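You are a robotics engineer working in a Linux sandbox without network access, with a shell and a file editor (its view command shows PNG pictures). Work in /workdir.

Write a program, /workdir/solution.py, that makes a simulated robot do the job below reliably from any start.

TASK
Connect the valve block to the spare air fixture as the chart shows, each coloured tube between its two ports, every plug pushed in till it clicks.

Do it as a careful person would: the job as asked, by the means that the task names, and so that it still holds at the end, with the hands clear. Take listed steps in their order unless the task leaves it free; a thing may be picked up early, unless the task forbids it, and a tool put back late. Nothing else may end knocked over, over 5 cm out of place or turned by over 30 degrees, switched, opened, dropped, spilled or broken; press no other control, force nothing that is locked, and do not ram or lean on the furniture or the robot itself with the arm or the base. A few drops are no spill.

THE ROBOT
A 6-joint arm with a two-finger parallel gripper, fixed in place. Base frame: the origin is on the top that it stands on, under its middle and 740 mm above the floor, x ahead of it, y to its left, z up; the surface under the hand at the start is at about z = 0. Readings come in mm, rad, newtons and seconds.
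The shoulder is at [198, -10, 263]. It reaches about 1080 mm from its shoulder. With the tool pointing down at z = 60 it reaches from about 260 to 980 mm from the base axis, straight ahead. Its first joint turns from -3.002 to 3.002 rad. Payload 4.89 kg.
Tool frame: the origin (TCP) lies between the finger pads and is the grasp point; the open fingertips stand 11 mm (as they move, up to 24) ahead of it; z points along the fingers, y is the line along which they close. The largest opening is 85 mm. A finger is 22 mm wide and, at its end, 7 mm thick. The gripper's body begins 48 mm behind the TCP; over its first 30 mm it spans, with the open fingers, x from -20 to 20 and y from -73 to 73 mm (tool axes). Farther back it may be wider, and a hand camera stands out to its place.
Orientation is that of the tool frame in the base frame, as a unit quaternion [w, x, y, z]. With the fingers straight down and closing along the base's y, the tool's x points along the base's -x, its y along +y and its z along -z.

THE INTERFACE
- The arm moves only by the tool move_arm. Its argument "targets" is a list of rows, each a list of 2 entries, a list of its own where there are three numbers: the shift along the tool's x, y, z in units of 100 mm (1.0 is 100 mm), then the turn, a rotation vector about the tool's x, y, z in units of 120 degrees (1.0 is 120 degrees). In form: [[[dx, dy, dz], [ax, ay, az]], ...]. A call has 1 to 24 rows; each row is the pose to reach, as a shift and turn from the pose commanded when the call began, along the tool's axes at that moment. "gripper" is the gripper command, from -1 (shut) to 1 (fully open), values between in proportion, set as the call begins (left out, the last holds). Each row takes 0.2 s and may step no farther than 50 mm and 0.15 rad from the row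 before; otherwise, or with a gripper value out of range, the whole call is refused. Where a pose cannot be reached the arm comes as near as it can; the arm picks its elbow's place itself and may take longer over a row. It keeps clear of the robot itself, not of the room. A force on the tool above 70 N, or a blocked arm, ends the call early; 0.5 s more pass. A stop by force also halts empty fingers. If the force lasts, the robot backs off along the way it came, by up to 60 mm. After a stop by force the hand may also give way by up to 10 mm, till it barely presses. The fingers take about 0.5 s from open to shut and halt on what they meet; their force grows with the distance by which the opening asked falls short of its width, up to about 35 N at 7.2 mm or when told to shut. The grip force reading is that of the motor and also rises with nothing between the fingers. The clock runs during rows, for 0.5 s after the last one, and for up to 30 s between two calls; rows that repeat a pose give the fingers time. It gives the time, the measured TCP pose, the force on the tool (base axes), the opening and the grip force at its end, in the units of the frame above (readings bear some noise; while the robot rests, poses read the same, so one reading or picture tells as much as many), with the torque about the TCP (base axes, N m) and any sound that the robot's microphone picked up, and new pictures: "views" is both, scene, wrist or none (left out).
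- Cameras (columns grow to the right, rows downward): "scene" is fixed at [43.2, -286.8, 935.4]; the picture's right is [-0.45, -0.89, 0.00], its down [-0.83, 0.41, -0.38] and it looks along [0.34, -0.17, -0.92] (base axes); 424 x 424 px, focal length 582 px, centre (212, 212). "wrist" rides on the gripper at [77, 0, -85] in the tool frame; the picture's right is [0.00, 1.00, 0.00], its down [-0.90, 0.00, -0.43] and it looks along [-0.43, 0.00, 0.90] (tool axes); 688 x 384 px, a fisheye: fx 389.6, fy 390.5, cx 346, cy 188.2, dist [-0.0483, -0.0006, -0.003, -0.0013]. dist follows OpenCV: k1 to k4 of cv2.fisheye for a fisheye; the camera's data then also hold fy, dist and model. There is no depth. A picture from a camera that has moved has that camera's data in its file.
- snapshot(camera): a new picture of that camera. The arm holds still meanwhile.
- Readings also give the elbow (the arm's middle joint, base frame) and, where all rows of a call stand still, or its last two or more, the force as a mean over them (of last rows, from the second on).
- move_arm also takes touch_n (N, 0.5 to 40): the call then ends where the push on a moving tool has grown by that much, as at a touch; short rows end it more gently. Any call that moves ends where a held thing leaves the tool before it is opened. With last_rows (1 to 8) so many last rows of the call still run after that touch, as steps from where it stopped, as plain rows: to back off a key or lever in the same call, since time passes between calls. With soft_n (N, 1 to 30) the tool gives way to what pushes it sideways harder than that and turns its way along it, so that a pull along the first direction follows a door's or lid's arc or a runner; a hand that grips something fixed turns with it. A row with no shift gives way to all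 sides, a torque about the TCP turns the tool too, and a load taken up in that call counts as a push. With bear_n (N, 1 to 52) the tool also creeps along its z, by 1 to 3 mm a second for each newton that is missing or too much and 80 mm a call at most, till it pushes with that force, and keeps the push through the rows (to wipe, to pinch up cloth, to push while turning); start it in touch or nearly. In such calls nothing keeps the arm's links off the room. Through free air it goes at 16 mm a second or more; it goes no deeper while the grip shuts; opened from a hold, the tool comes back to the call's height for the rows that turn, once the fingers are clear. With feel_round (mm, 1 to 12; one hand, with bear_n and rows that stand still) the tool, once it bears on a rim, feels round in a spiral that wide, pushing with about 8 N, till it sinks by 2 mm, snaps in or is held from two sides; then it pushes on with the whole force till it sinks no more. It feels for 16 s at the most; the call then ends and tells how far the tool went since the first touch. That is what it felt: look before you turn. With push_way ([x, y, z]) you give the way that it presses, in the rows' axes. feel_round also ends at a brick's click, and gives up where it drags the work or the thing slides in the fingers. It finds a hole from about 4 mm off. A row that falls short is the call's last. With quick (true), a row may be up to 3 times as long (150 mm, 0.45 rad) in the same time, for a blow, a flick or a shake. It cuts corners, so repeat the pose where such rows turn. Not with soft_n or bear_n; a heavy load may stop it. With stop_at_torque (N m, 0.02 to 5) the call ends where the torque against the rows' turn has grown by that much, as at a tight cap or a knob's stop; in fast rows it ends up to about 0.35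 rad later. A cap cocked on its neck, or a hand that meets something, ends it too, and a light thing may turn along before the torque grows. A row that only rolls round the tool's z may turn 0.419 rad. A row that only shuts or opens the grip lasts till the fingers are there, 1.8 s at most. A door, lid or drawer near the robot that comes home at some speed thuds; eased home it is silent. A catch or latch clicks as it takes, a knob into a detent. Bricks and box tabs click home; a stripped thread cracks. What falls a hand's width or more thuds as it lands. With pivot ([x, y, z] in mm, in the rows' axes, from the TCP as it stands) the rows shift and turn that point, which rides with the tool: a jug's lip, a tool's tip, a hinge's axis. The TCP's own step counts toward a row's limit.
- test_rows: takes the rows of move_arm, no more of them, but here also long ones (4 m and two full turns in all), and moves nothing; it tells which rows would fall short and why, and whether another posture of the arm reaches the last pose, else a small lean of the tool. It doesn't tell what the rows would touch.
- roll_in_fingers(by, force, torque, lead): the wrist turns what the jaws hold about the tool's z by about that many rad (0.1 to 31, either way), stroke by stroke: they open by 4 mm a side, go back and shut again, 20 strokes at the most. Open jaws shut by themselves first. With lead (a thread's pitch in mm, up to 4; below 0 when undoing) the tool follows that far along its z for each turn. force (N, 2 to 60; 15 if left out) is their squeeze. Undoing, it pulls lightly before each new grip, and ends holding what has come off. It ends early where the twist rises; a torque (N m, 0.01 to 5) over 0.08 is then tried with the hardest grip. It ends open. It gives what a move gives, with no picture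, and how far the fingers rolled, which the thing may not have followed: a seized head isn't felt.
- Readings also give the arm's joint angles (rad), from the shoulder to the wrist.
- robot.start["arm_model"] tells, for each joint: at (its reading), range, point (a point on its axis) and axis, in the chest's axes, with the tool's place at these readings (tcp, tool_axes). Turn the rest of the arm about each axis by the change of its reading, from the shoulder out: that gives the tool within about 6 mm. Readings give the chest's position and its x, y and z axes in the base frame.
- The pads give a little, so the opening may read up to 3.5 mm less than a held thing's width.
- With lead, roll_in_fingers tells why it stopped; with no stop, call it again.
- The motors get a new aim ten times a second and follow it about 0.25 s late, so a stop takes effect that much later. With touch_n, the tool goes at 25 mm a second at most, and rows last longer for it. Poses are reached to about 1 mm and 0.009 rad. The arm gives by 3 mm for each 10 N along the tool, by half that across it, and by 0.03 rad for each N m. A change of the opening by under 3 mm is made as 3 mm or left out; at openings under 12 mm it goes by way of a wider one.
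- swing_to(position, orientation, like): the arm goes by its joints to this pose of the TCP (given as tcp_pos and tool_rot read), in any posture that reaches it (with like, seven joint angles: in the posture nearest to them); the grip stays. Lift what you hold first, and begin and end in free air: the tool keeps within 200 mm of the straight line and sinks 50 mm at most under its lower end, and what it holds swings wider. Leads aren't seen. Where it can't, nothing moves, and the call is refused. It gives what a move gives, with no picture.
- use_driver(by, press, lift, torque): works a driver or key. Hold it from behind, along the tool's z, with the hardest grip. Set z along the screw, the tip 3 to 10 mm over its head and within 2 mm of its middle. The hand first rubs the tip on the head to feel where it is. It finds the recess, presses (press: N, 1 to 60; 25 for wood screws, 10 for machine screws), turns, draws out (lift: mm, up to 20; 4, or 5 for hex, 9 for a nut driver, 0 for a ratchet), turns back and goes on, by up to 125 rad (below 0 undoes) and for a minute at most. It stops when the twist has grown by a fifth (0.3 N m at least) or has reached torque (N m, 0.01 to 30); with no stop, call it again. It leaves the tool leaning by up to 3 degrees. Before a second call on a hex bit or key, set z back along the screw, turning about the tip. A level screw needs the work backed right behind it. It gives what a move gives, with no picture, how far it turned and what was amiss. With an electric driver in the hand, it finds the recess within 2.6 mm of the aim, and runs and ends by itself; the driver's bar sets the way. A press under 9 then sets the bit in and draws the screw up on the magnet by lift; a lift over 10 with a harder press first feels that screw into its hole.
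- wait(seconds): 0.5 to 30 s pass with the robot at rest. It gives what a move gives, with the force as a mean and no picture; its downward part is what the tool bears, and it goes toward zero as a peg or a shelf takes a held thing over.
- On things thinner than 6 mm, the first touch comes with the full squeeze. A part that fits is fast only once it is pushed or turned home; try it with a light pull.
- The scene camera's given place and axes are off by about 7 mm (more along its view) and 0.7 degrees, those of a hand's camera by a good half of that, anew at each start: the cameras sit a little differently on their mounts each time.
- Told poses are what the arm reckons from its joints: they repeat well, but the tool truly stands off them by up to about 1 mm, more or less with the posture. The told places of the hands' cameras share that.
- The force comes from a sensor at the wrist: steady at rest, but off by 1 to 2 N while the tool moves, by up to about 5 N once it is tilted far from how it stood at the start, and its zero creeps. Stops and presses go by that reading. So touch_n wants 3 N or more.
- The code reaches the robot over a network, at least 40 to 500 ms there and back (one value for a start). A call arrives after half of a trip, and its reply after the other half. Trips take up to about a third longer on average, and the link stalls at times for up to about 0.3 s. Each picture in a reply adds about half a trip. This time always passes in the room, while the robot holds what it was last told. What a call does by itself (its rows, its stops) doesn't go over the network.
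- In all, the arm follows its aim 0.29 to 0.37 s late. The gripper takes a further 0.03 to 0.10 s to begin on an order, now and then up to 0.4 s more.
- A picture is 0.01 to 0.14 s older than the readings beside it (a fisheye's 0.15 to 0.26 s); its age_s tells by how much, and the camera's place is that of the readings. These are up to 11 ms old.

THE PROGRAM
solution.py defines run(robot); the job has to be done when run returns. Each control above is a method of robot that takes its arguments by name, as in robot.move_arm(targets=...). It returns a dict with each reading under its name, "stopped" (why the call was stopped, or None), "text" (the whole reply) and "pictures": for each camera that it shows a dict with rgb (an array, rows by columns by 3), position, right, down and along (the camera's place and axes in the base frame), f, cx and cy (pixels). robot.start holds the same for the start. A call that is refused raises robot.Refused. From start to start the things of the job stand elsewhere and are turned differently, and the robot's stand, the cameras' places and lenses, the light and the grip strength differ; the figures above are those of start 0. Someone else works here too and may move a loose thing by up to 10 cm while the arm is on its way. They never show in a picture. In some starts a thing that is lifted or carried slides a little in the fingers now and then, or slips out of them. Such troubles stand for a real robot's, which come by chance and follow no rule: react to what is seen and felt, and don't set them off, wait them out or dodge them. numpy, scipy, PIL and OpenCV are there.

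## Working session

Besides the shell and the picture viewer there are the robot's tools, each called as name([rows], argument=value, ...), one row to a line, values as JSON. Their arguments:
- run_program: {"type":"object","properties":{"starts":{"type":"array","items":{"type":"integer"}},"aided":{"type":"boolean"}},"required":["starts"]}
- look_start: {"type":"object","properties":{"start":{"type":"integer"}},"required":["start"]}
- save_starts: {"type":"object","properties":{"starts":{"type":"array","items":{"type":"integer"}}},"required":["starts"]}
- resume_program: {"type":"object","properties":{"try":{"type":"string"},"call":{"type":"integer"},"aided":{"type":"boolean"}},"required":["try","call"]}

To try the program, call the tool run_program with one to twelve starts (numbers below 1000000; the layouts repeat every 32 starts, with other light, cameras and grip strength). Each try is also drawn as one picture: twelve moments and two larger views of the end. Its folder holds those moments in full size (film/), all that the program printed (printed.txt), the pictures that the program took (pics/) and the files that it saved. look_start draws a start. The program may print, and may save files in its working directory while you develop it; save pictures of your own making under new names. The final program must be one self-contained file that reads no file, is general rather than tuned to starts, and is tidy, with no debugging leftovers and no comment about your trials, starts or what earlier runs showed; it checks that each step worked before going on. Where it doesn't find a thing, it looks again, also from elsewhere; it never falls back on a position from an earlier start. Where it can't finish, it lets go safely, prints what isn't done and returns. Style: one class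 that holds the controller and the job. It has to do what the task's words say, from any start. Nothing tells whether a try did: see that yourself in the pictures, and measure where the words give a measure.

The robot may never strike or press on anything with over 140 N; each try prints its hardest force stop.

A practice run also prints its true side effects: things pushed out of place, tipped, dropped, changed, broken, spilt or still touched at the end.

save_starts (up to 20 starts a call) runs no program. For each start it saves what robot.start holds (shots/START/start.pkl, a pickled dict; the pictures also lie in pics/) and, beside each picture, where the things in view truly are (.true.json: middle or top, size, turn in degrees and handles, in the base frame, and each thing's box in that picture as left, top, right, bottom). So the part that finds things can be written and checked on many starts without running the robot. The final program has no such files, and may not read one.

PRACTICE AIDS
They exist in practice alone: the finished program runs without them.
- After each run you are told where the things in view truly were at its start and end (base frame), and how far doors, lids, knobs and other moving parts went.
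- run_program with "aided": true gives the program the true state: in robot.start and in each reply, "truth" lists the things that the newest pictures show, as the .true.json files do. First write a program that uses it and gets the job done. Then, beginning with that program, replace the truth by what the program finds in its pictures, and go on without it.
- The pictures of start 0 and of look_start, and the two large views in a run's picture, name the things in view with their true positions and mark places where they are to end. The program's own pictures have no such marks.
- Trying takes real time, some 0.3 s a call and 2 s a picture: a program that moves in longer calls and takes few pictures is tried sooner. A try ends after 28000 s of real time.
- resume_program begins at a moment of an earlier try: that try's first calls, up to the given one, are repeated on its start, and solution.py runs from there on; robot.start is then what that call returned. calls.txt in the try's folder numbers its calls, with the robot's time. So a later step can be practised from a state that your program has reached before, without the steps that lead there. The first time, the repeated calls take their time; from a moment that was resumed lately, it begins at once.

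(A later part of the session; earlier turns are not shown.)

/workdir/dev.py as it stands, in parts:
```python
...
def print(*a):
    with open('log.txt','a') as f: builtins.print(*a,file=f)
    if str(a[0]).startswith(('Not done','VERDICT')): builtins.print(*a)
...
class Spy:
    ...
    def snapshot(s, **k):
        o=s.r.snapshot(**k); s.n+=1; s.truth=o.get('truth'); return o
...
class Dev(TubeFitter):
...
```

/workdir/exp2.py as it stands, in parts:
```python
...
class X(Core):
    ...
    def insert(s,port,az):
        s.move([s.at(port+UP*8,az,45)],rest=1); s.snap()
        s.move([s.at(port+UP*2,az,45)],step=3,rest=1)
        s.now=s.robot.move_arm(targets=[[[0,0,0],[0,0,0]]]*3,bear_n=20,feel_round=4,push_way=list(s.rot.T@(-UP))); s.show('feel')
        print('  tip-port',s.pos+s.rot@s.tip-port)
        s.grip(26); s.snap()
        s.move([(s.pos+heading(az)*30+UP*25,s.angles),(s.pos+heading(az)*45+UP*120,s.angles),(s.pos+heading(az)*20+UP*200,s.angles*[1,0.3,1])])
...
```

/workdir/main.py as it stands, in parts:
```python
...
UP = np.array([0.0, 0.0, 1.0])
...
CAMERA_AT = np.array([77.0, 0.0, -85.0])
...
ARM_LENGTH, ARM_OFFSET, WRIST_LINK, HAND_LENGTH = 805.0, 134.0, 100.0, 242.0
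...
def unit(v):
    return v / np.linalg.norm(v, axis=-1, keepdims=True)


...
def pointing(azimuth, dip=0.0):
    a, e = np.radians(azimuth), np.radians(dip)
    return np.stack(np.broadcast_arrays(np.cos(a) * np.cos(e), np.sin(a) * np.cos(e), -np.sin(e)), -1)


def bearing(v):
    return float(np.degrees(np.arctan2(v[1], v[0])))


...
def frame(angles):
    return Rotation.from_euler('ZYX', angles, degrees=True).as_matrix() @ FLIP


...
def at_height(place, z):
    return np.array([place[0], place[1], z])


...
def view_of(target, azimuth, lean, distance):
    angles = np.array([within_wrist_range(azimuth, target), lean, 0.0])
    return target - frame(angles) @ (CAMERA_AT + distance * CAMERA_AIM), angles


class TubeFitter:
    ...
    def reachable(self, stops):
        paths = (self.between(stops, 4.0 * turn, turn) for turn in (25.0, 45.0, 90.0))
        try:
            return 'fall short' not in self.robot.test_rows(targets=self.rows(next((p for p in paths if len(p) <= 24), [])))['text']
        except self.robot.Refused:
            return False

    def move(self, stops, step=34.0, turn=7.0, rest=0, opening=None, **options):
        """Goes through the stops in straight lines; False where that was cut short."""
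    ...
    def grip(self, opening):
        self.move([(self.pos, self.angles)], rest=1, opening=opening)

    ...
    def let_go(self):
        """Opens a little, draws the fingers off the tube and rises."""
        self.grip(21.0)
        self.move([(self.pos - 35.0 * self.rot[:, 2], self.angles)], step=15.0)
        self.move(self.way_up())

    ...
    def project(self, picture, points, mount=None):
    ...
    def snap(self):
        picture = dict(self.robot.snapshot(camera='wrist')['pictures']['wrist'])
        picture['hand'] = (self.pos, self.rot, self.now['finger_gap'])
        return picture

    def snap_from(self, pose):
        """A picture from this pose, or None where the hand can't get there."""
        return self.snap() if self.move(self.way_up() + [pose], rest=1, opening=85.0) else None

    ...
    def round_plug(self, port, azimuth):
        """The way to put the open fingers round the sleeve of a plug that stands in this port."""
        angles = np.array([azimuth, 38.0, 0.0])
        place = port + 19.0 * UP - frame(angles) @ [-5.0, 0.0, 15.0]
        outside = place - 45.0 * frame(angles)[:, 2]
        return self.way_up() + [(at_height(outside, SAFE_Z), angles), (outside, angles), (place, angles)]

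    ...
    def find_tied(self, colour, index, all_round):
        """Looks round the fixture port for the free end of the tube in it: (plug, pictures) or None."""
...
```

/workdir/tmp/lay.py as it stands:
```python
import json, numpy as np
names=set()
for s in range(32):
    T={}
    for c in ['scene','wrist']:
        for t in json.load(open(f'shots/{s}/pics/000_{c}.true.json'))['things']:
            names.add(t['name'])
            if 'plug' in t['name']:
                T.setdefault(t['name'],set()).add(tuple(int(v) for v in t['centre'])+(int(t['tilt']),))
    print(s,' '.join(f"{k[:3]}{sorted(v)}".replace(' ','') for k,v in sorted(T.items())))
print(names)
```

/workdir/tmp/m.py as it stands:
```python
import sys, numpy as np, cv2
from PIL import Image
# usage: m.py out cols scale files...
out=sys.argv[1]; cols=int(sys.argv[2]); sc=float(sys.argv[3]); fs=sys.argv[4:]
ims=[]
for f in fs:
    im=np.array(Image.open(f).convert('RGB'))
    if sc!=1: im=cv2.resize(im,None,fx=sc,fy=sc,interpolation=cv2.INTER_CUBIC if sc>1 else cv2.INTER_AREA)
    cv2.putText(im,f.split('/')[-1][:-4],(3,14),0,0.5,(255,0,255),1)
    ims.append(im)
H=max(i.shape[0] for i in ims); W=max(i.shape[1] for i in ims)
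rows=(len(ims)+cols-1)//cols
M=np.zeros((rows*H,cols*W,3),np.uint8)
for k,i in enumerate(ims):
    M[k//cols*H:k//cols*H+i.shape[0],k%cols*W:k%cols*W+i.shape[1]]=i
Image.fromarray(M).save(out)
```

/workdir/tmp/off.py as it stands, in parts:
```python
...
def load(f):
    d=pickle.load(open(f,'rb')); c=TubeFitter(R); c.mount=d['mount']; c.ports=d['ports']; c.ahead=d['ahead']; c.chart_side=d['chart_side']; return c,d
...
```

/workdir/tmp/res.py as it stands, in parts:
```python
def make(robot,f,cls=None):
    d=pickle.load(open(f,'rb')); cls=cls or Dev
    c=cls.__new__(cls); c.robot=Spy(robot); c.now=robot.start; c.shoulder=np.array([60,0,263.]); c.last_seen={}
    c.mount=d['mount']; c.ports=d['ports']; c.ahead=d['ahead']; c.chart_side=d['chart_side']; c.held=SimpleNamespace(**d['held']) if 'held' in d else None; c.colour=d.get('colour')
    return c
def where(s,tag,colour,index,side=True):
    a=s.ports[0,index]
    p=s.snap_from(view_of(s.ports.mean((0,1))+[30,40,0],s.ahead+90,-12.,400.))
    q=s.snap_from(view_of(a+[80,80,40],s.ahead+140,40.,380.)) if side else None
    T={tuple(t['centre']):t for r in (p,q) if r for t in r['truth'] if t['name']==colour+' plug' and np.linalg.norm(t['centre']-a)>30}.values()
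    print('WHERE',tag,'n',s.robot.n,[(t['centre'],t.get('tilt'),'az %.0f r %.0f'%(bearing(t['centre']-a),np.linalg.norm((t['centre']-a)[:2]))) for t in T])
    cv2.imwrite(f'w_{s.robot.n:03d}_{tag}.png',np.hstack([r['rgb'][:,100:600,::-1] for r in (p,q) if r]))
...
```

View /workdir/tmp/a.png

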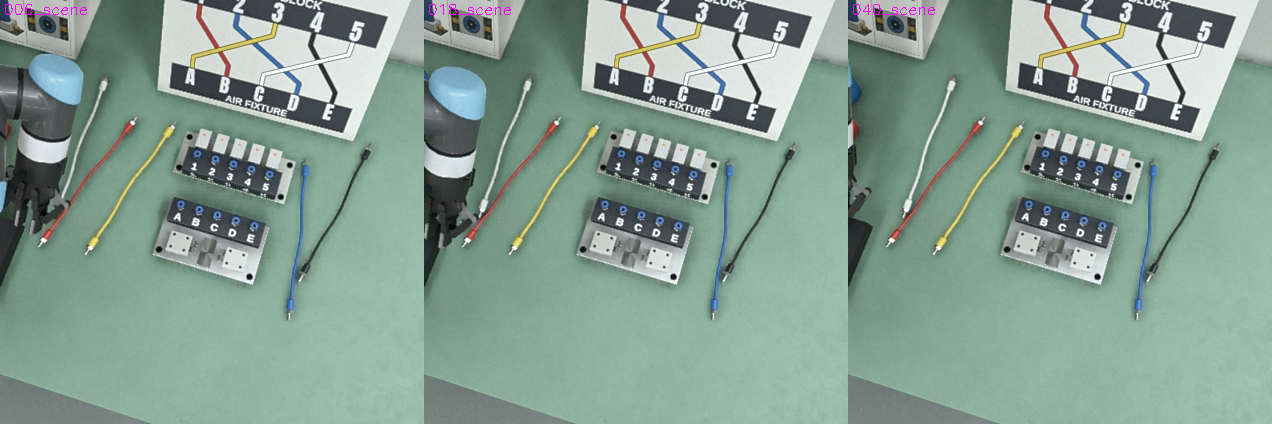

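```bash
cd /workdir; cat > tmp/k1.py <<'EOF'
import sys; sys.path.insert(0,'/workdir')
from main import *
np.set_printoptions(precision=1,suppress=True)
sh=np.array([60,0,263.])
def f(pose):
    rot=frame(pose[1]); axis=rot[:,2]
    wrist=pose[0]-HAND_LENGTH*axis-sh
    hinge=pointing(bearing(wrist)+np.degrees(np.arccos(min(ARM_OFFSET/np.hypot(*wrist[:2]),1))))
    w1=wrist-WRIST_LINK*unit(np.cross(axis,hinge)); end=w1-127*hinge
    cam=pose[0]+rot@CAMERA_AT-sh
    d=cam-end
    return 'end',end+sh,'cam-end %.0f'%np.linalg.norm(d),'along hinge %.0f'%(d@hinge),'radial %.0f'%np.linalg.norm(d-(d@hinge)*hinge),'tcp-end %.0f'%np.linalg.norm(pose[0]-sh-end),'body %.0f'%np.linalg.norm(pose[0]-70*axis-sh-end), 'r %.0f'%np.linalg.norm(end[:2])
for tag,p,a in (('lim',(160.4,-237.7,119.7),(165.2,-40.2,0)),('lim',(159.3,-237.5,120.2),(195.1,-40.2,0)),('lim',(129.9,-226.9,130.7),(164.9,-38.5,0)),('lim',(99.9,-259.5,93.1),(179.9,-44.6,0)),('lim',(140.2,-169.5,129.4),(180,-38.4,0)),
  ('ok',(200.7,-200.5,90),(180,-45,0)),('ok',(200.7,-200.5,45),(180,-45,0)),('ok',(60,-300,90),(180,-45,0)),('ok',(60,-300,45),(180,-45,0)),('blk',(166,-240,148),(165,-34,0)),('blk',(161,-238,143),(165,-35,0)),('ok',(166,-240,90),(165,-45,0)),('ok',(166,-240,20),(165,-45,0)),('ok',(235,-222,90),(187,-45,0)),('ok',(180,-330,90),(167,-45,0)),
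  ('push',(262,-480,75),(195,49,0)),('push',(266,-510,75),(230,50,0)),('push',(262,-575,75),(162,49,0)),('push2',(400,-420,80),(-15,38,0))):
    print(tag,p,a,*f((np.array(p,float),np.array(a,float))))
EOF
python tmp/k1.py
```

```text
lim (160.4, -237.7, 119.7) (165.2, -40.2, 0) end [ 160.6 -240.   349. ] cam-end 115 along hinge -3 radial 115 tcp-end 229 body 181 r 260
lim (159.3, -237.5, 120.2) (195.1, -40.2, 0) end [ 152.3 -166.4  322.1] cam-end 113 along hinge -30 radial 109 tcp-end 214 body 168 r 190
lim (129.9, -226.9, 130.7) (164.9, -38.5, 0) end [ 127.8 -212.   358. ] cam-end 114 along hinge -8 radial 113 tcp-end 228 body 180 r 223
lim (99.9, -259.5, 93.1) (179.9, -44.6, 0) end [ 121.8 -199.9  290.7] cam-end 104 along hinge -32 radial 98 tcp-end 208 body 162 r 209
lim (140.2, -169.5, 129.4) (180, -38.4, 0) end [ 135.1 -139.5  351.6] cam-end 112 along hinge -15 radial 111 tcp-end 224 body 177 r 158
ok (200.7, -200.5, 90) (180, -45, 0) end [ 218.4 -205.6  311.9] cam-end 108 along hinge -7 radial 108 tcp-end 223 body 175 r 260
ok (200.7, -200.5, 45) (180, -45, 0) end [ 218.4 -205.6  266.9] cam-end 108 along hinge -7 radial 108 tcp-end 223 body 175 r 260
ok (60, -300, 90) (180, -45, 0) end [  93.2 -216.6  273. ] cam-end 111 along hinge -37 radial 105 tcp-end 204 body 158 r 219
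ok (60, -300, 45) (180, -45, 0) end [  93.2 -216.6  228. ] cam-end 111 along hinge -37 radial 105 tcp-end 204 body 158 r 219
blk (166, -240, 148) (165, -34, 0) end [ 146.1 -228.   384. ] cam-end 123 along hinge 1 radial 123 tcp-end 237 body 188 r 244
blk (161, -238, 143) (165, -35, 0) end [ 144.8 -226.8  377.6] cam-end 121 along hinge -0 radial 121 tcp-end 235 body 187 r 242
ok (166, -240, 90) (165, -45, 0) end [ 180.9 -257.8  314.2] cam-end 111 along hinge -2 radial 111 tcp-end 225 body 178 r 285
ok (166, -240, 20) (165, -45, 0) end [ 180.9 -257.8  244.2] cam-end 111 along hinge -2 radial 111 tcp-end 225 body 178 r 285
ok (235, -222, 90) (187, -45, 0) end [ 251.2 -215.9  309.1] cam-end 105 along hinge -12 radial 105 tcp-end 220 body 173 r 288
ok (180, -330, 90) (167, -45, 0) end [ 196.8 -333.2  310.1] cam-end 106 along hinge -10 radial 106 tcp-end 221 body 174 r 360
push (262, -480, 75) (195, 49, 0) end [ -20.3 -414.3  280. ] cam-end 286 along hinge 188 radial 215 tcp-end 355 body 292 r 422
push (266, -510, 75) (230, 50, 0) end [  25.4 -571.1  300. ] cam-end 285 along hinge 168 radial 230 tcp-end 335 body 274 r 572
push (262, -575, 75) (162, 49, 0) end [ -15.7 -395.4  221.5] cam-end 267 along hinge 195 radial 183 tcp-end 362 body 297 r 403
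push2 (400, -420, 80) (-15, 38, 0) end [ 390.7 -461.   322. ] cam-end 252 along hinge 104 radial 230 tcp-end 246 body 196 r 567
```

```bash
cd /workdir; ls runs/023_start3/film; python - <<'EOF'
from PIL import Image
import glob,pickle
f=sorted(glob.glob('runs/023_start3/film/*'))
print([Image.open(x).size for x in f[:2]])
for s in range(0,32,4):
    d=pickle.load(open(f'shots/{s}/start.pkl','rb')); print(s,d['chest position'],d['arm_model']['point'][0],d['tcp_pos'])
EOF
python tmp/m.py tmp/a.png 2 0.8 $(ls runs/023_start3/film/* | sed -n '2p;12p')
```

```text
00_0s.png
01_6s.png
02_6s.png
03_13s.png
04_19s.png
05_19s.png
06_26s.png
07_26s.png
08_34s.png
09_49s.png
10_49s.png
11_51s.png
[(640, 400), (640, 400)]
0 [0.1, 0.0, 263.1] [60.0, 0.0, 0.0] [152.6, -561.6, 283.9]
4 [0.2, -0.0, 262.9] [60.0, 0.0, 0.0] [501.6, -217.6, 337.9]
8 [-0.0, 0.1, 262.9] [60.0, 0.0, 0.0] [205.7, -596.7, 329.8]
12 [0.1, 0.2, 263.1] [60.0, 0.0, 0.0] [547.0, -120.7, 301.8]
16 [0.1, -0.3, 262.9] [60.0, 0.0, 0.0] [160.6, -609.0, 352.2]
20 [-0.1, -0.0, 263.0] [60.0, 0.0, 0.0] [60.1, -579.6, 306.6]
24 [-0.2, -0.1, 263.0] [60.0, 0.0, 0.0] [454.9, -405.0, 284.5]
28 [0.2, -0.1, 263.0] [60.0, 0.0, 0.0] [558.8, -325.4, 260.7]
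```

View /workdir/tmp/a.png

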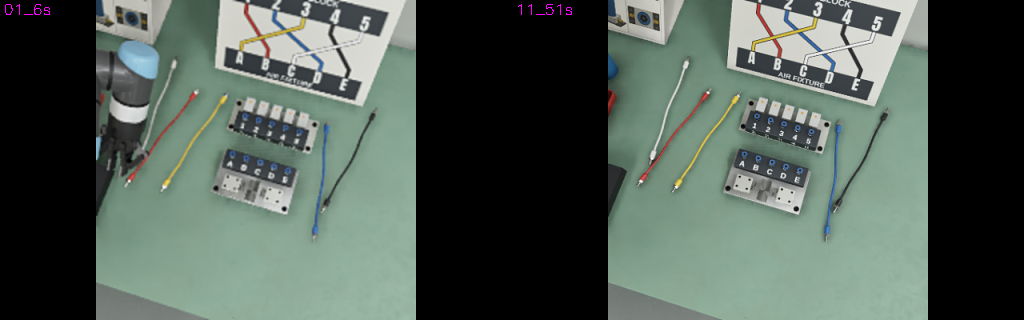

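```bash
cd /workdir; cat > tmp/e4.py <<'EOF'

def run(robot):
    c=Dev(Spy(robot)); c.move([(at_height(c.pos,330.),c.angles),(np.array([250,-330,260.]),np.array([180.,0,0]))],opening=0.)
    def ok(p,a): return c.reachable([(at_height(p,260.),np.array(a,float)),(np.array(p,float),np.array(a,float))])
    def bis(f,lo,hi):
        for _ in range(7):
            m=(lo+hi)/2
            if f(m): hi=m
            else: lo=m
        return round(hi,1)
    print('top',[(xy,bis(lambda z:ok((*xy,z),(180,0,0)),20,200)) for xy in ((120,-190),(60,-200),(0,-200))])
    print('ylimit',[(x,z,bis(lambda y:ok((x,-y,z),(270,0,0)),150,330)) for x in (0,100) for z in (30,70)])
    print('ylimit180',[(x,z,bis(lambda y:ok((x,-y,z),(180,0,0)),150,330)) for x in (100,) for z in (30,70)])
    print('xlimit',[(y,z,bis(lambda x:ok((x,y,z),(180,-20,0)),80,260)) for y in (-190,) for z in (30,70)])
    c.snap_from(view_of(np.array([130,-210,50.]),90.,-25.,380.))
    c.snap_from(view_of(np.array([400,-130,20.]),90.,-25.,450.))
EOF
cat main.py dev.py tmp/res.py tmp/e4.py > solution.py
```

```text
(no output)
```

run_program(starts=[3,40])

```text
start 3: the program ran to its end; ended at 27 s after 82 calls; force stops 0; side effects: none; picture: runs/024_start3/film.png
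truly, at the start (base frame, mm): red air tube middle [288.0, -272.0, 4.0]; red plug middle [426.0, -314.0, 6.0], turned -106.0 degrees; red plug middle [149.0, -234.0, 6.0], turned -106.0 degrees; blue air tube middle [299.0, -706.0, 4.0]; blue plug middle [442.0, -683.0, 6.0], turned -82.0 degrees; blue plug middle [156.0, -724.0, 6.0], turned -82.0 degrees; yellow air tube middle [302.0, -359.0, 4.0]; yellow plug middle [441.0, -396.0, 6.0], turned -104.0 degrees; yellow plug middle [162.0, -325.0, 6.0], turned -104.0 degrees; black air tube middle [371.0, -766.0, 4.0]; black plug middle [512.0, -795.0, 6.0], turned -103.0 degrees; black plug middle [231.0, -732.0, 6.0], turned -103.0 degrees; white air tube middle [357.0, -231.0, 4.0]; white plug middle [501.0, -229.0, 6.0], turned -88.0 degrees; white plug middle [213.0, -238.0, 6.0], turned -88.0 degrees; tube chart middle [617.0, -550.0, 133.0], turned -89.0 degrees
truly, at the end (base frame, mm): red air tube middle [288.0, -272.0, 4.0]; red plug middle [426.0, -314.0, 6.0], turned -106.0 degrees; red plug middle [149.0, -234.0, 6.0], turned -106.0 degrees; blue air tube middle [299.0, -706.0, 4.0]; blue plug middle [442.0, -683.0, 6.0], turned -82.0 degrees; blue plug middle [156.0, -724.0, 6.0], turned -82.0 degrees; yellow air tube middle [302.0, -359.0, 4.0]; yellow plug middle [441.0, -396.0, 6.0], turned -104.0 degrees; yellow plug middle [162.0, -325.0, 6.0], turned -104.0 degrees; black air tube middle [371.0, -766.0, 4.0]; black plug middle [512.0, -795.0, 6.0], turned -103.0 degrees; black plug middle [231.0, -732.0, 6.0], turned -103.0 degrees; white air tube middle [357.0, -231.0, 4.0]; white plug middle [501.0, -229.0, 6.0], turned -88.0 degrees; white plug middle [213.0, -238.0, 6.0], turned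 -88.0 degrees; filter bowl middle [415.0, -25.0, 47.0], turned -90.0 degrees

start 40: the program ran to its end; ended at 20 s after 80 calls; force stops 0; side effects: none; picture: runs/024_start40/film.png
truly, at the start (base frame, mm): red air tube middle [232.0, -289.0, 4.0]; red plug middle [376.0, -295.0, 6.0], turned -92.0 degrees; red plug middle [88.0, -287.0, 6.0], turned -92.0 degrees; blue air tube middle [263.0, -769.0, 7.0]; blue plug middle [404.0, -800.0, 6.0], turned -100.0 degrees; blue plug middle [124.0, -732.0, 6.0], turned -102.0 degrees; yellow air tube middle [259.0, -337.0, 4.0]; yellow plug middle [402.0, -352.0, 6.0], turned -95.0 degrees; yellow plug middle [115.0, -327.0, 6.0], turned -95.0 degrees; black air tube middle [309.0, -765.0, 4.0]; black plug middle [449.0, -730.0, 6.0], turned -78.0 degrees; black plug middle [168.0, -792.0, 6.0], turned -82.0 degrees; white air tube middle [309.0, -399.0, 4.0]; white plug middle [453.0, -402.0, 6.0], turned -90.0 degrees; white plug middle [164.0, -400.0, 6.0], turned -90.0 degrees
truly, at the end (base frame, mm): red air tube middle [232.0, -289.0, 4.0]; red plug middle [376.0, -295.0, 6.0], turned -92.0 degrees; red plug middle [88.0, -287.0, 6.0], turned -92.0 degrees; blue air tube middle [263.0, -769.0, 7.0]; blue plug middle [404.0, -800.0, 6.0], turned -100.0 degrees; blue plug middle [124.0, -732.0, 6.0], turned -102.0 degrees; yellow air tube middle [259.0, -337.0, 4.0]; yellow plug middle [402.0, -352.0, 6.0], turned -95.0 degrees; yellow plug middle [115.0, -327.0, 6.0], turned -95.0 degrees; black air tube middle [309.0, -765.0, 4.0]; black plug middle [449.0, -730.0, 6.0], turned -78.0 degrees; black plug middle [168.0, -792.0, 6.0], turned -82.0 degrees; white air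 tube middle [309.0, -399.0, 4.0]; white plug middle [453.0, -402.0, 6.0], turned -90.0 degrees; white plug middle [164.0, -400.0, 6.0], turned -90.0 degrees
```

```bash
cd /workdir; cat runs/024_start{3,40}/log.txt; python tmp/m.py tmp/a.png 2 0.9 $(ls runs/024_start3/pics/*wrist.png | tail -2) $(ls runs/024_start40/pics/*wrist.png | tail -2)
```

```text
top [((120, -190), 166.2), ((60, -200), 166.2), ((0, -200), 200)]
ylimit [(0, 30, 330), (0, 70, 330), (100, 30, 330), (100, 70, 330)]
ylimit180 [(100, 30, 279.4), (100, 70, 270.9)]
xlimit [(-190, 30, 184.1), (-190, 70, 175.6)]
   ! call 1 t 1.4 pos [ -98.6 -720.4  322.9] F [-0.6, -0.3, -0.6] gap 0.0 ["out of reach, approached as far as the arm can: row 3 (row 3: the arm would meet the robot's body; short by 7."]
top [((120, -190), 200), ((60, -200), 200), ((0, -200), 200)]
ylimit [(0, 30, 330), (0, 70, 330), (100, 30, 330), (100, 70, 330)]
ylimit180 [(100, 30, 330), (100, 70, 330)]
xlimit [(-190, 30, 260), (-190, 70, 260)]
   ! call 79 t 18.8 pos [ -98.6 -720.   323. ] F [-0.2, -0.2, -0.4] gap 85.1 ["out of reach, approached as far as the arm can: row 1 (row 1: the arm would meet the robot's body; short by 30"]
   ! call 80 t 19.8 pos [ -95.5 -716.3  323.1] F [-0.1, -0.7, -0.2] gap 85.1 ["out of reach, approached as far as the arm can: row 1 (row 1: the arm would meet the robot's body; short by 27"]
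```

View /workdir/tmp/a.png

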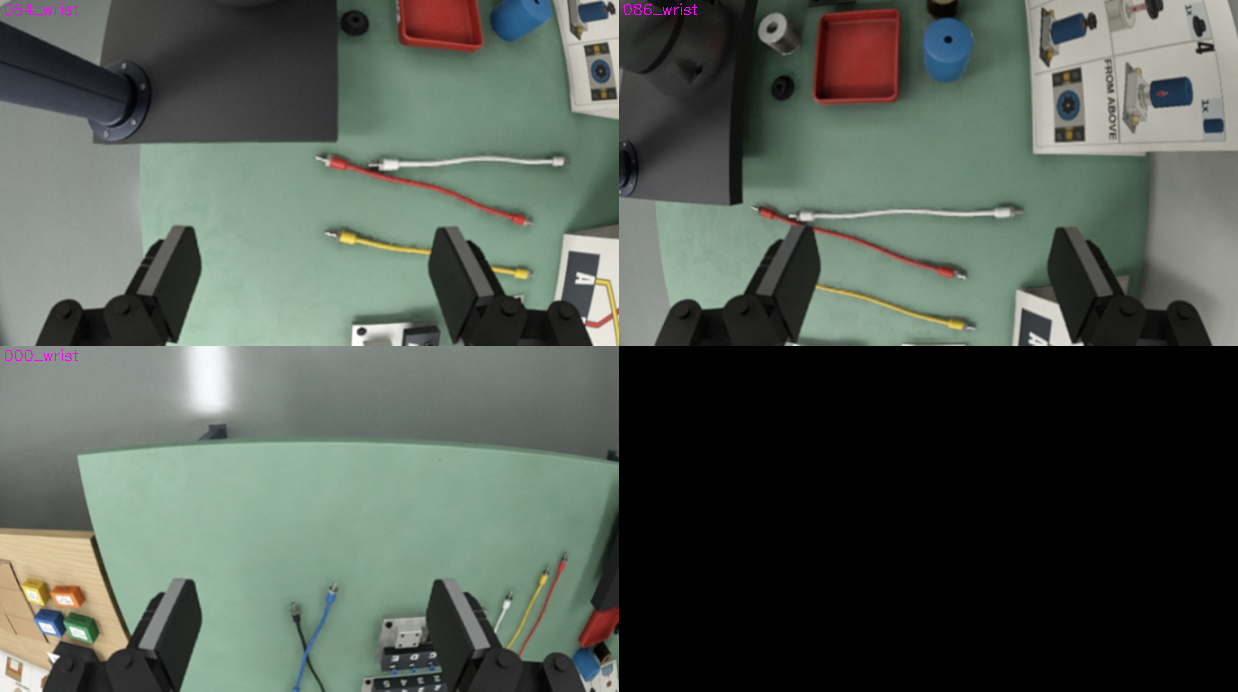

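save_starts(starts=[32,33,34,35,36,37,38,39,40,41,42,43,44,45,46,47,48,49,50,51])

```text
shots/32: start.pkl, pics/000_scene.true.json, pics/000_wrist.true.json
shots/33: start.pkl, pics/000_scene.true.json, pics/000_wrist.true.json
shots/34: start.pkl, pics/000_scene.true.json, pics/000_wrist.true.json
shots/35: start.pkl, pics/000_scene.true.json, pics/000_wrist.true.json
shots/36: start.pkl, pics/000_scene.true.json, pics/000_wrist.true.json
shots/37: start.pkl, pics/000_scene.true.json, pics/000_wrist.true.json
shots/38: start.pkl, pics/000_scene.true.json, pics/000_wrist.true.json
shots/39: start.pkl, pics/000_scene.true.json, pics/000_wrist.true.json
shots/40: start.pkl, pics/000_scene.true.json, pics/000_wrist.true.json
shots/41: start.pkl, pics/000_scene.true.json, pics/000_wrist.true.json
shots/42: start.pkl, pics/000_scene.true.json, pics/000_wrist.true.json
shots/43: start.pkl, pics/000_scene.true.json, pics/000_wrist.true.json
shots/44: start.pkl, pics/000_scene.true.json, pics/000_wrist.true.json
shots/45: start.pkl, pics/000_scene.true.json, pics/000_wrist.true.json
shots/46: start.pkl, pics/000_scene.true.json, pics/000_wrist.true.json
shots/47: start.pkl, pics/000_scene.true.json, pics/000_wrist.true.json
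shots/48: start.pkl, pics/000_scene.true.json, pics/000_wrist.true.json
shots/49: start.pkl, pics/000_scene.true.json, pics/000_wrist.true.json
shots/50: start.pkl, pics/000_scene.true.json, pics/000_wrist.true.json
shots/51: start.pkl, pics/000_scene.true.json, pics/000_wrist.true.json
```

```bash
cd /workdir; python - <<'EOF'
import pickle,numpy as np
np.set_printoptions(precision=0,suppress=True,linewidth=200)
for s in range(52):
    d=pickle.load(open(f'shots/{s}/start.pkl','rb')); print(s,np.array(d['tcp_pos']),np.degrees(d['joint angles'])[[0,1,3]],'cam',np.array(d['pictures']['scene']['position']),np.round(d['tool_rot'],2).tolist() if abs(d['tool_rot'][2])<.99 else '')
EOF
```

```text
0 [ 153. -562.  284.] [-94.  12. 100.] cam [  43. -287.  935.] 
1 [ 280. -399.  329.] [-78.  -5. 112.] cam [ -287. -1034.   446.] 
2 [ 336. -337.  270.] [-69.  -5. 121.] cam [ -318. -1088.   456.] 
3 [ 420. -329.  298.] [-58.   1. 111.] cam [  23. -608. 1018.] 
4 [ 502. -218.  338.] [-42.  -1. 107.] cam [  84. -489. 1049.] 
5 [ 161. -436.  315.] [-94.  -6. 115.] cam [  49. -618.  983.] 
6 [ 514. -210.  269.] [-40.   4. 112.] cam [ 122. -761. 1005.] 
7 [ 446. -130.  272.] [-38.  -9. 125.] cam [ -37. -530.  996.] 
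8 [ 206. -597.  330.] [-89.  16.  88.] cam [  -75. -1118.   648.] 
9 [ 363. -410.  272.] [-69.   5. 111.] cam [  72. -612. 1053.] 
10 [ -50. -558.  302.] [-115.   12.   99.] cam [  73. -743.  970.] 
11 [ 287. -506.  272.] [-80.  11. 104.] cam [ -225. -1218.  1057.] 
12 [ 547. -121.  302.] [-29.   3. 109.] cam [  51. -665. 1059.] 
13 [ 349. -316.  270.] [-66.  -6. 122.] cam [ 109. -533. 1045.] 
14 [ 247. -506.  332.] [-84.   6. 100.] cam [ -289. -1210.   342.] 
15 [ 470. -239.  310.] [-47.  -2. 112.] cam [ 109. -333.  966.] 
16 [ 161. -609.  352.] [-93.  16.  85.] cam [ -106. -1371.   923.] 
17 [ 300. -409.  346.] [-76.  -3. 108.] cam [  20. -635. 1028.] 
18 [ 182. -617.  329.] [-91.  18.  86.] cam [-154.   72.  650.] 
19 [ 572. -249.  343.] [-39.  10.  94.] cam [ -129. -1279.   376.] 
20 [  60. -580.  307.] [-103.   13.   96.] cam [ 115. -792.  995.] 
21 [ 445. -388.  263.] [-59.  11. 106.] cam [  -2. -675.  948.] 
22 [434. -96. 249.] [-35. -11. 130.] cam [ -58. -549.  985.] 
23 [ 547. -233.  342.] [-40.   6.  99.] cam [  98. -501. 1015.] 
24 [ 455. -405.  284.] [-59.  12. 101.] cam [ -45. -402.  968.] 
25 [ 623. -161.  271.] [-29.  15.  99.] cam [-140. -710. 1365.] 
26 [ 175. -404.  264.] [-93.  -7. 124.] cam [-130.   72.  682.] 
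27 [ 470. -163.  348.] [-39.  -8. 112.] cam [ -175. -1148.   322.] 
28 [ 559. -325.  261.] [-46.  17.  98.] cam [ -226. -1085.   473.] 
29 [ 364. -294.  341.] [-62. -11. 115.] cam [ -85. -467.  978.] 
30 [  91. -475.  343.] [-103.   -3.  108.] cam [ -177. -1074.   585.] 
31 [ -47. -558.  310.] [-114.   11.   98.] cam [  99. -553. 1041.] 
32 [ -46. -558.  358.] [-114.    9.   93.] cam [ -20. -638.  915.] 
33 [ 265. -391.  346.] [-80.  -8. 112.] cam [ -294. -1068.   337.] 
34 [-159. -759.  348.] [-116.   42.   46.] cam [ -16. -770. 1052.] 
35 [ 444. -113.  351.] [-36. -14. 116.] cam [ -49. -396. 1028.] 
36 [ 474. -408.  336.] [-58.  12.  93.] cam [  98. -749. 1045.] 
37 [ 336. -431.  255.] [-72.   7. 112.] cam [  -98. -1126.   602.] 
38 [ 503. -318.  319.] [-50.   8. 101.] cam [ 112. -453. 1056.] 
39 [ 395. -308.  283.] [-60.  -3. 118.] cam [  95. -672. 1040.] 
40 [-138. -763.  354.] [-114.   42.   45.] cam [ -62. -522. 1022.] 
41 [ 219. -499.  293.] [-87.   6. 107.] cam [-116.  122.  717.] 
42 [ 277. -520.  278.] [-81.  12. 102.] cam [  71. -800.  934.] 
43 [ 139. -466.  355.] [-97.  -4. 107.] cam [  95. -552. 1036.] 
44 [-113. -768.  349.] [-112.   42.   46.] cam [ -71. -703. 1000.] 
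45 [ 529. -367.  266.] [-51.  17.  98.] cam [ 112. -615. 1040.] 
46 [ 342. -376.  292.] [-70.  -1. 114.] cam [  15. -738. 1017.] 
47 [ -32. -559.  347.] [-113.    9.   94.] cam [  86. -561.  981.] 
48 [  18. -478.  275.] [-111.    1.  115.] cam [  77. -621.  989.] 
49 [ 148. -533.  258.] [-95.  10. 107.] cam [  76. -744. 1018.] 
50 [ 112. -429.  292.] [-101.   -7.  120.] cam [  53. -748.  985.] 
51 [ 408. -338.  263.] [-60.   3. 115.] cam [ -34. -614.  972.] 
```

```bash
cd /workdir; head -c 1500 runs/024_start40/calls.txt; python tmp/m.py tmp/a.png 4 0.75 shots/{34,40,44,32,10,18,11,1}/pics/000_scene.png
```

```text
1 1.4 s move_arm
2 1.6 s test_rows
3 1.8 s test_rows
4 2.0 s test_rows
5 2.2 s test_rows
6 2.4 s test_rows
7 2.6 s test_rows
8 2.9 s test_rows
9 3.0 s test_rows
10 3.3 s test_rows
11 3.5 s test_rows
12 3.7 s test_rows
13 3.9 s test_rows
14 4.1 s test_rows
15 4.3 s test_rows
16 4.5 s test_rows
17 4.7 s test_rows
18 4.9 s test_rows
19 5.1 s test_rows
20 5.3 s test_rows
21 5.5 s test_rows
22 5.7 s test_rows
23 5.9 s test_rows
24 6.1 s test_rows
25 6.3 s test_rows
26 6.5 s test_rows
27 6.7 s test_rows
28 6.9 s test_rows
29 7.1 s test_rows
30 7.3 s test_rows
31 7.5 s test_rows
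32 7.7 s test_rows
33 7.9 s test_rows
34 8.1 s test_rows
35 8.3 s test_rows
36 8.6 s test_rows
37 8.8 s test_rows
38 9.0 s test_rows
39 9.2 s test_rows
40 9.4 s test_rows
41 9.6 s test_rows
42 9.8 s test_rows
43 10.0 s test_rows
44 10.2 s test_rows
45 10.4 s test_rows
46 10.6 s test_rows
47 10.8 s test_rows
48 11.0 s test_rows
49 11.2 s test_rows
50 11.4 s test_rows
51 11.6 s test_rows
52 11.8 s test_rows
53 12.0 s test_rows
54 12.2 s test_rows
55 12.4 s test_rows
56 12.6 s test_rows
57 12.8 s test_rows
58 13.0 s test_rows
59 13.2 s test_rows
60 13.4 s test_rows
61 13.7 s test_rows
62 13.9 s test_rows
63 14.1 s test_rows
64 14.3 s test_rows
65 14.5 s test_rows
66 14.7 s test_rows
67 14.9 s test_rows
68 15.1 s test_rows
69 15.3 s test_rows
70 15.5 s test_rows
71 15.7 s test_rows
72 15.9 s test_rows
73 16.1 s test_rows
74 16.3 s test_rows
75 16.5 s test_rows
76 16.7 s test_rows
77 16.9 s test_rows
78 17.1 s te
```

View /workdir/tmp/a.png

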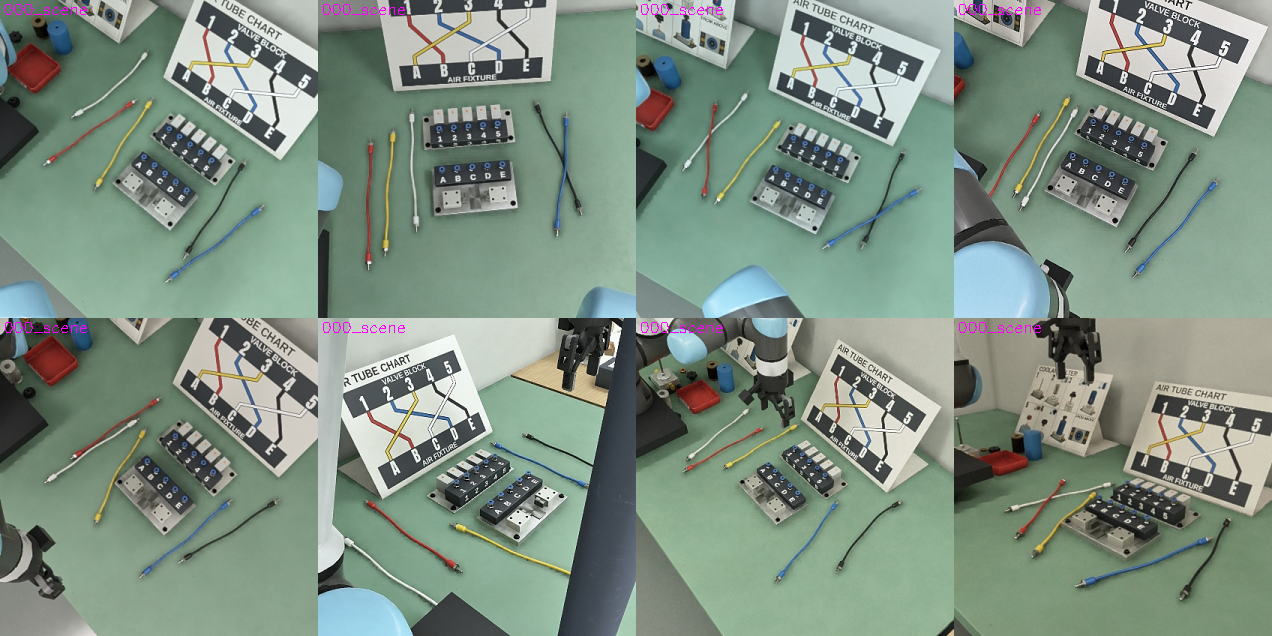

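```bash
cd /workdir; cat > tmp/k2.py <<'EOF'
import sys,json; sys.path.insert(0,'/workdir')
from main import *
c=TubeFitter.__new__(TubeFitter); c.mount=np.zeros(6)
P=[json.load(open(f'runs/024_start3/pics/{n}_wrist.json')) for n in ('084','086')]
for p in P: p['dist']=np.array(p['dist'])
for name,px in (('top',((338/.9,141/.9),((730-619)/.9,205/.9))),('mast',((123/.9,100/.9),((622-619)/.9,168/.9)))):
    r=least_squares(lambda x:np.concatenate([c.project(p,x[None])[0]-q for p,q in zip(P,px)]),[130,-200,80.]); print(name,r.x.round(),r.fun.round(1))
r=least_squares(lambda x:c.project(P[0],np.array([[*x,100.]]))[0]-(95/.9,142/.9),[0,-200.]); print('rear',r.x)
for n,px in (('tray',(815,103)),('tray',(900,100)),('bowl',(945,82)),('card',(1035,153)),('card',(1150,157))):
    r=least_squares(lambda x:c.project(P[1],np.array([[*x,0.]]))[0]-((px[0]-619)/.9,px[1]/.9),[300,-200.]); print(n,r.x.round())
EOF
python tmp/k2.py; python tmp/lay.py | cut -c1-330 | head -34
```

```text
top [ 154. -214.   96.] [-0.4 -1.4  0.6  1.8]
mast [ -71. -169.  108.] [-0.7 -1.4  1.4  1.9]
rear [-112.21194361 -213.22381342]
tray [236. -77.]
tray [357. -76.]
bowl [419. -52.]
card [ 543. -148.]
card [ 745. -151.]
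0 bla[(157,-592,6,90),(441,-634,6,90)] blu[(113,-635,6,90),(391,-711,6,90)] red[(65,-232,6,90),(352,-215,6,90)] whi[(128,-315,6,90),(416,-299,6,90)] yel[(149,-283,6,90),(436,-262,6,90)]
1 bla[(177,-782,6,90),(459,-723,6,90)] blu[(77,-633,6,90),(350,-725,6,90)] red[(93,-406,6,90),(342,-261,6,88)] whi[(145,-294,6,90),(421,-376,6,90)] yel[(76,-490,6,90),(344,-388,6,90)]
2 bla[(163,-714,6,90),(450,-683,6,90)] blu[(92,-721,6,90),(372,-788,6,90)] red[(117,-267,6,90),(401,-321,6,90)] whi[(271,-223,6,90),(557,-240,6,90)] yel[(151,-416,6,90),(434,-361,6,90)]
3 bla[(231,-732,6,90),(512,-795,6,90)] blu[(156,-724,6,90),(442,-683,6,90)] red[(149,-234,6,90),(426,-314,6,90)] whi[(213,-238,6,90),(501,-229,6,90)] yel[(162,-325,6,90),(441,-396,6,90)]
4 bla[(153,-791,6,90),(440,-788,6,90)] blu[(107,-701,6,90),(353,-850,6,87)] red[(69,-296,6,90),(342,-357,12,92)] whi[(270,-354,6,90),(542,-262,6,90)] yel[(198,-356,6,90),(485,-365,6,90)]
5 bla[(166,-739,6,90),(451,-785,6,90)] blu[(125,-682,6,90),(412,-710,6,90)] red[(180,-353,6,90),(467,-331,6,90)] whi[(164,-214,6,90),(441,-294,6,90)] yel[(201,-395,6,90),(489,-379,6,90)]
6 bla[(156,-779,6,90),(444,-765,6,90)] blu[(106,-739,6,90),(390,-688,6,90)] red[(106,-326,6,90),(385,-256,6,90)] whi[(205,-250,6,90),(476,-153,6,90)] yel[(186,-318,6,90),(474,-311,6,90)]
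7 bla[(279,-823,6,90),(545,-738,6,90)] blu[(92,-676,6,90),(380,-689,6,90)] red[(129,-224,6,90),(384,-348,7,86)] whi[(215,-222,6,90),(501,-189,6,90)] yel[(201,-333,6,90),(486,-286,6,90)]
8 bla[(168,-792,6,90),(449,-730,6,90)] blu[(124,-732,6,90),(404,-800,6,90)] red[(88,-287,6,90),(376,-295,6,90)] whi[(165,-400,6,90),(453,-402,6,90)] yel[(115,-326,6,90),(402,-352,6,90)]
9 bla[(273,-730,6,90),(550,-809,6,90)] blu[(80,-700,6,90),(368,-692,6,90)] red[(130,-297,6,90),(414,-342,6,90)] whi[(63,-262,6,90),(335,-168,6,90)] yel[(86,-383,6,90),(374,-378,6,90)]
10 bla[(178,-725,6,90),(459,-786,6,90)] blu[(77,-680,6,90),(364,-699,6,90)] red[(154,-307,6,90),(440,-336,6,90)] whi[(57,-313,6,90),(344,-343,6,90)] yel[(76,-491,6,90),(343,-386,6,90)]
11 bla[(231,-855,6,90),(511,-807,6,90)] blu[(88,-778,6,90),(363,-693,6,90)] red[(89,-297,6,90),(377,-292,6,90)] whi[(118,-258,6,90),(397,-184,6,90)] yel[(193,-364,6,90),(481,-355,6,90)]
12 bla[(219,-765,6,90),(507,-765,6,90)] blu[(172,-685,6,90),(416,-838,6,90)] red[(141,-322,6,90),(399,-196,6,87)] whi[(190,-231,6,90),(475,-259,6,90)] yel[(148,-365,6,90),(435,-396,6,90)]
13 bla[(95,-823,6,90),(360,-712,6,90)] blu[(119,-733,6,90),(397,-655,6,90)] red[(134,-401,6,90),(397,-283,6,86)] whi[(245,-215,6,90),(530,-253,6,90)] yel[(167,-302,6,90),(455,-300,6,90)]
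14 bla[(136,-708,6,88),(400,-821,6,90)] blu[(93,-775,6,90),(377,-735,6,90)] red[(106,-341,6,90),(394,-340,6,90)] whi[(301,-291,6,90),(588,-270,6,90)] yel[(114,-434,6,90),(398,-386,6,90)]
15 bla[(135,-690,6,90),(408,-780,6,89)] blu[(102,-778,6,90),(385,-728,6,90)] red[(115,-330,6,90),(391,-247,6,90)] whi[(191,-283,7,87),(454,-402,7,90)] yel[(145,-386,6,90),(428,-335,6,87)]
16 bla[(162,-699,6,90),(425,-815,6,90)] blu[(121,-770,6,90),(403,-715,6,90)] red[(133,-322,6,90),(411,-246,6,90)] whi[(76,-375,6,90),(330,-240,7,86)] yel[(87,-482,6,90),(352,-370,6,90)]
17 bla[(252,-735,6,90),(529,-812,6,90)] blu[(116,-660,6,90),(400,-709,6,90)] red[(118,-377,6,90),(403,-347,6,90)] whi[(143,-264,6,90),(420,-186,6,90)] yel[(164,-335,7,86),(445,-370,6,90)]
18 bla[(133,-809,6,90),(421,-817,6,90)] blu[(174,-720,6,90),(462,-717,6,90)] red[(241,-314,6,90),(529,-320,6,90)] whi[(180,-227,6,90),(468,-212,6,90)] yel[(33,-455,6,90),(316,-400,6,90)]
19 bla[(71,-811,6,90),(356,-769,6,90)] blu[(218,-816,7,86),(475,-686,6,90)] red[(160,-317,6,90),(448,-336,6,90)] whi[(160,-234,6,90),(448,-247,6,90)] yel[(102,-462,6,90),(380,-398,6,90)]
20 bla[(97,-648,6,90),(352,-782,6,89)] blu[(176,-722,6,90),(464,-722,6,90)] red[(81,-330,6,90),(334,-457,6,88)] whi[(295,-352,6,90),(580,-308,6,90)] yel[(138,-443,6,90),(421,-389,6,90)]
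21 bla[(133,-803,6,90),(420,-826,6,90)] blu[(154,-709,6,90),(442,-696,6,90)] red[(170,-335,6,90),(458,-343,6,90)] whi[(136,-291,6,90),(422,-259,6,90)] yel[(252,-383,6,90),(540,-385,6,90)]
22 bla[(189,-828,6,90),(467,-756,6,90)] blu[(160,-729,6,90),(447,-708,6,90)] red[(120,-365,6,90),(405,-329,6,90)] whi[(214,-180,6,90),(482,-286,6,90)] yel[(101,-400,6,90),(389,-396,6,90)]
23 bla[(185,-751,6,90),(473,-739,6,90)] blu[(132,-650,6,90),(412,-716,6,90)] red[(169,-324,7,85),(435,-213,6,90)] whi[(81,-241,6,90),(347,-353,6,90)] yel[(60,-451,6,90),(345,-404,6,90)]
24 bla[(96,-822,6,90),(384,-836,6,90)] blu[(199,-713,6,90),(485,-675,6,90)] red[(122,-244,6,90),(406,-294,6,90)] whi[(221,-196,6,90),(494,-286,6,90)] yel[(105,-311,6,90),(390,-356,6,90)]
25 bla[(119,-798,6,90),(400,-861,6,90)] blu[(166,-710,6,90),(454,-700,6,90)] red[(80,-339,6,90),(343,-221,6,90)] whi[(293,-391,7,86),(487,-196,6,90)] yel[(180,-367,6,90),(468,-358,6,90)]
26 bla[(235,-735,6,90),(522,-759,6,90)] blu[(167,-687,6,90),(455,-695,6,90)] red[(103,-445,6,90),(375,-353,7,86)] whi[(107,-254,6,90),(395,-239,6,90)] yel[(172,-351,6,90),(456,-397,6,90)]
27 bla[(130,-696,6,90),(417,-670,6,90)] blu[(190,-644,6,90),(478,-635,6,90)] red[(85,-332,6,90),(369,-290,6,90)] whi[(200,-224,6,90),(486,-188,6,90)] yel[(181,-341,6,90),(467,-313,6,90)]
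28 bla[(65,-656,6,90),(330,-770,6,90)] blu[(158,-672,6,90),(445,-647,6,90)] red[(80,-327,6,90),(367,-299,6,90)] whi[(213,-171,6,90),(497,-219,6,90)] yel[(166,-353,6,90),(449,-302,6,90)]
29 bla[(216,-711,6,90),(499,-762,6,90)] blu[(77,-541,6,90),(332,-655,6,90)] red[(83,-334,6,90),(365,-273,6,90)] whi[(183,-242,6,90),(467,-192,6,90)] yel[(192,-333,6,90),(479,-304,6,90)]
30 bla[(181,-744,7,86),(468,-721,6,90)] blu[(126,-704,6,90),(398,-797,6,90)] red[(161,-314,6,90),(447,-346,6,90)] whi[(80,-264,6,90),(357,-187,6,90)] yel[(65,-433,6,90),(345,-365,6,90)]
31 bla[(165,-760,6,90),(447,-820,6,90)] blu[(204,-709,6,90),(492,-699,6,90)] red[(116,-258,6,90),(398,-316,6,90)] whi[(178,-243,6,90),(466,-242,6,90)] yel[(117,-335,6,90),(405,-354,6,90)]
{'yellow plug', 'red air tube', 'black air tube', 'black plug', 'yellow air tube', 'white air tube', 'element retainer', 'tube chart', 'filter bowl', 'leaflet', 'blue plug', 'red plug', 'white plug', 'blue air tube'}
```

```bash
cd /workdir; ls runs/020_start7/*hand.pkl | head -5; python - <<'EOF'
import pickle
d=pickle.load(open('runs/020_start7/008_hand.pkl','rb')); d.pop('pictures'); pickle.dump(d,open('tmp/st7.pkl','wb')); print(d)
EOF
cat > tmp/e5.py <<'EOF'

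def comb(c,index,side,opening):
    port=c.ports[0,index]; root=port+26*UP
    def pose(turn,radius,z,lean,az=None):
        a=np.array([(turn if az is None else az)+180,lean,0.]); return port+radius*pointing(turn)+z*UP-frame(a)@[0,0,3.],a
    way=c.round_plug(port,c.ahead+180)
    r=c.move(way[:-1],opening=24.) and c.move(way[-1:],step=4.,touch_n=10.) and c.move([pose(c.ahead,0,50,42)],step=8.)
    c.grip(opening); print('pinch',r,c.now['finger_gap'],c.now['finger_force'],c.now['force']); c.snap()
    for p in (pose(side,8,90,42,c.ahead+.3*(side-c.ahead)),pose(side,30,140,40),pose(side,65,180,35),pose(side,105,215,30),pose(side,180,125,15),pose(side,197,40,5),pose(side,195,-5,0)):
        r=c.move([p],step=12.); print(r,c.pos,c.now['finger_gap'],c.now['finger_force'],c.now['force']); c.robot.snapshot(camera='scene')
    c.let_go()
def run(robot):
    c=make(robot,'/workdir/tmp/st7.pkl')
    where(c,'before','white',2)
    comb(c,2,65.,5.)
    where(c,'combed','white',2)
    print(c.find_tied('white',2,False) is not None)
EOF
cat main.py dev.py tmp/res.py tmp/e5.py > solution.py
```

```text
runs/020_start7/004_hand.pkl
runs/020_start7/005_hand.pkl
runs/020_start7/007_hand.pkl
runs/020_start7/008_hand.pkl
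runs/020_start7/044_hand.pkl
{'colour': 'white', 'held': {'slant': 35.0, 'tip': array([ 8.59821424,  0.        , 42.62681321])}, 'tag_': 'over', 'mount': array([-2.46083252,  2.44334745,  1.76974715, -0.25408004,  0.45686189,
        0.02963587]), 'ports': array([[[ 281.01680582, -422.80092906,   52.43940936],
        [ 280.97680498, -458.68745061,   52.38405256],
        [ 280.94498298, -494.56851039,   52.33988387],
        [ 280.89550743, -530.43463024,   52.29871344],
        [ 280.82788437, -566.30975119,   52.27123107]],

       [[ 385.64243121, -422.93345981,   56.57096231],
        [ 385.62679953, -458.81310141,   56.48166931],
        [ 385.60193582, -494.69120866,   56.39499373],
        [ 385.57862832, -530.59258073,   56.31744865],
        [ 385.55524708, -566.5038694 ,   56.25327014]]]), 'ahead': -0.05510562056407764, 'chart_side': 1.0}
```

resume_program(try="020_start7", call=98, aided=true)

```text
start 7: the program ran to its end; ended at 321 s after 41 calls; force stops 0; side effects: none; picture: runs/026_start7/film.png
truly, at the start (base frame, mm): red air tube middle [263.0, -272.0, 6.0]; red plug middle [384.0, -348.0, 7.0], turned -133.0 degrees; red plug middle [129.0, -224.0, 6.0], turned -107.0 degrees; blue air tube middle [236.0, -685.0, 4.0]; blue plug middle [380.0, -689.0, 6.0], turned -94.0 degrees; blue plug middle [92.0, -676.0, 6.0], turned -93.0 degrees; yellow air tube middle [343.0, -306.0, 4.0]; yellow plug middle [486.0, -286.0, 6.0], turned -83.0 degrees; yellow plug middle [201.0, -333.0, 6.0], turned -81.0 degrees; black air tube middle [405.0, -759.0, 4.0]; black plug middle [545.0, -738.0, 6.0], turned -96.0 degrees; black plug middle [279.0, -823.0, 6.0], turned -52.0 degrees; white air tube middle [358.0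, -204.0, 4.0]; white plug middle [501.0, -189.0, 6.0], turned -83.0 degrees; white plug middle [215.0, -222.0, 6.0], turned -83.0 degrees; filter bowl middle [415.0, 25.0, 47.0], turned -90.0 degrees
truly, at the end (base frame, mm): red air tube middle [263.0, -274.0, 6.0]; red plug middle [386.0, -346.0, 7.0], turned -128.0 degrees; red plug middle [129.0, -224.0, 6.0], turned -107.0 degrees; blue air tube middle [236.0, -685.0, 4.0]; blue plug middle [380.0, -689.0, 6.0], turned -94.0 degrees; blue plug middle [92.0, -676.0, 6.0], turned -93.0 degrees; yellow air tube middle [343.0, -307.0, 4.0]; yellow plug middle [485.0, -286.0, 6.0], turned -81.0 degrees; yellow plug middle [201.0, -333.0, 6.0], turned -81.0 degrees; black air tube middle [405.0, -759.0, 4.0]; black plug middle [545.0, -738.0, 6.0], turned -96.0 degrees; black plug middle [279.0, -823.0, 6.0], turned -52.0 degrees; white air tube middle [341.0, -418.0, 97.0]; white plug middle [391.0, -356.0, 19.0], turned -8.0 degrees; white plug middle [280.0, -495.0, 59.0], turned -41.0 degrees; tube chart middle [624.0, -495.0, 133.0], turned -90.0 degrees
```

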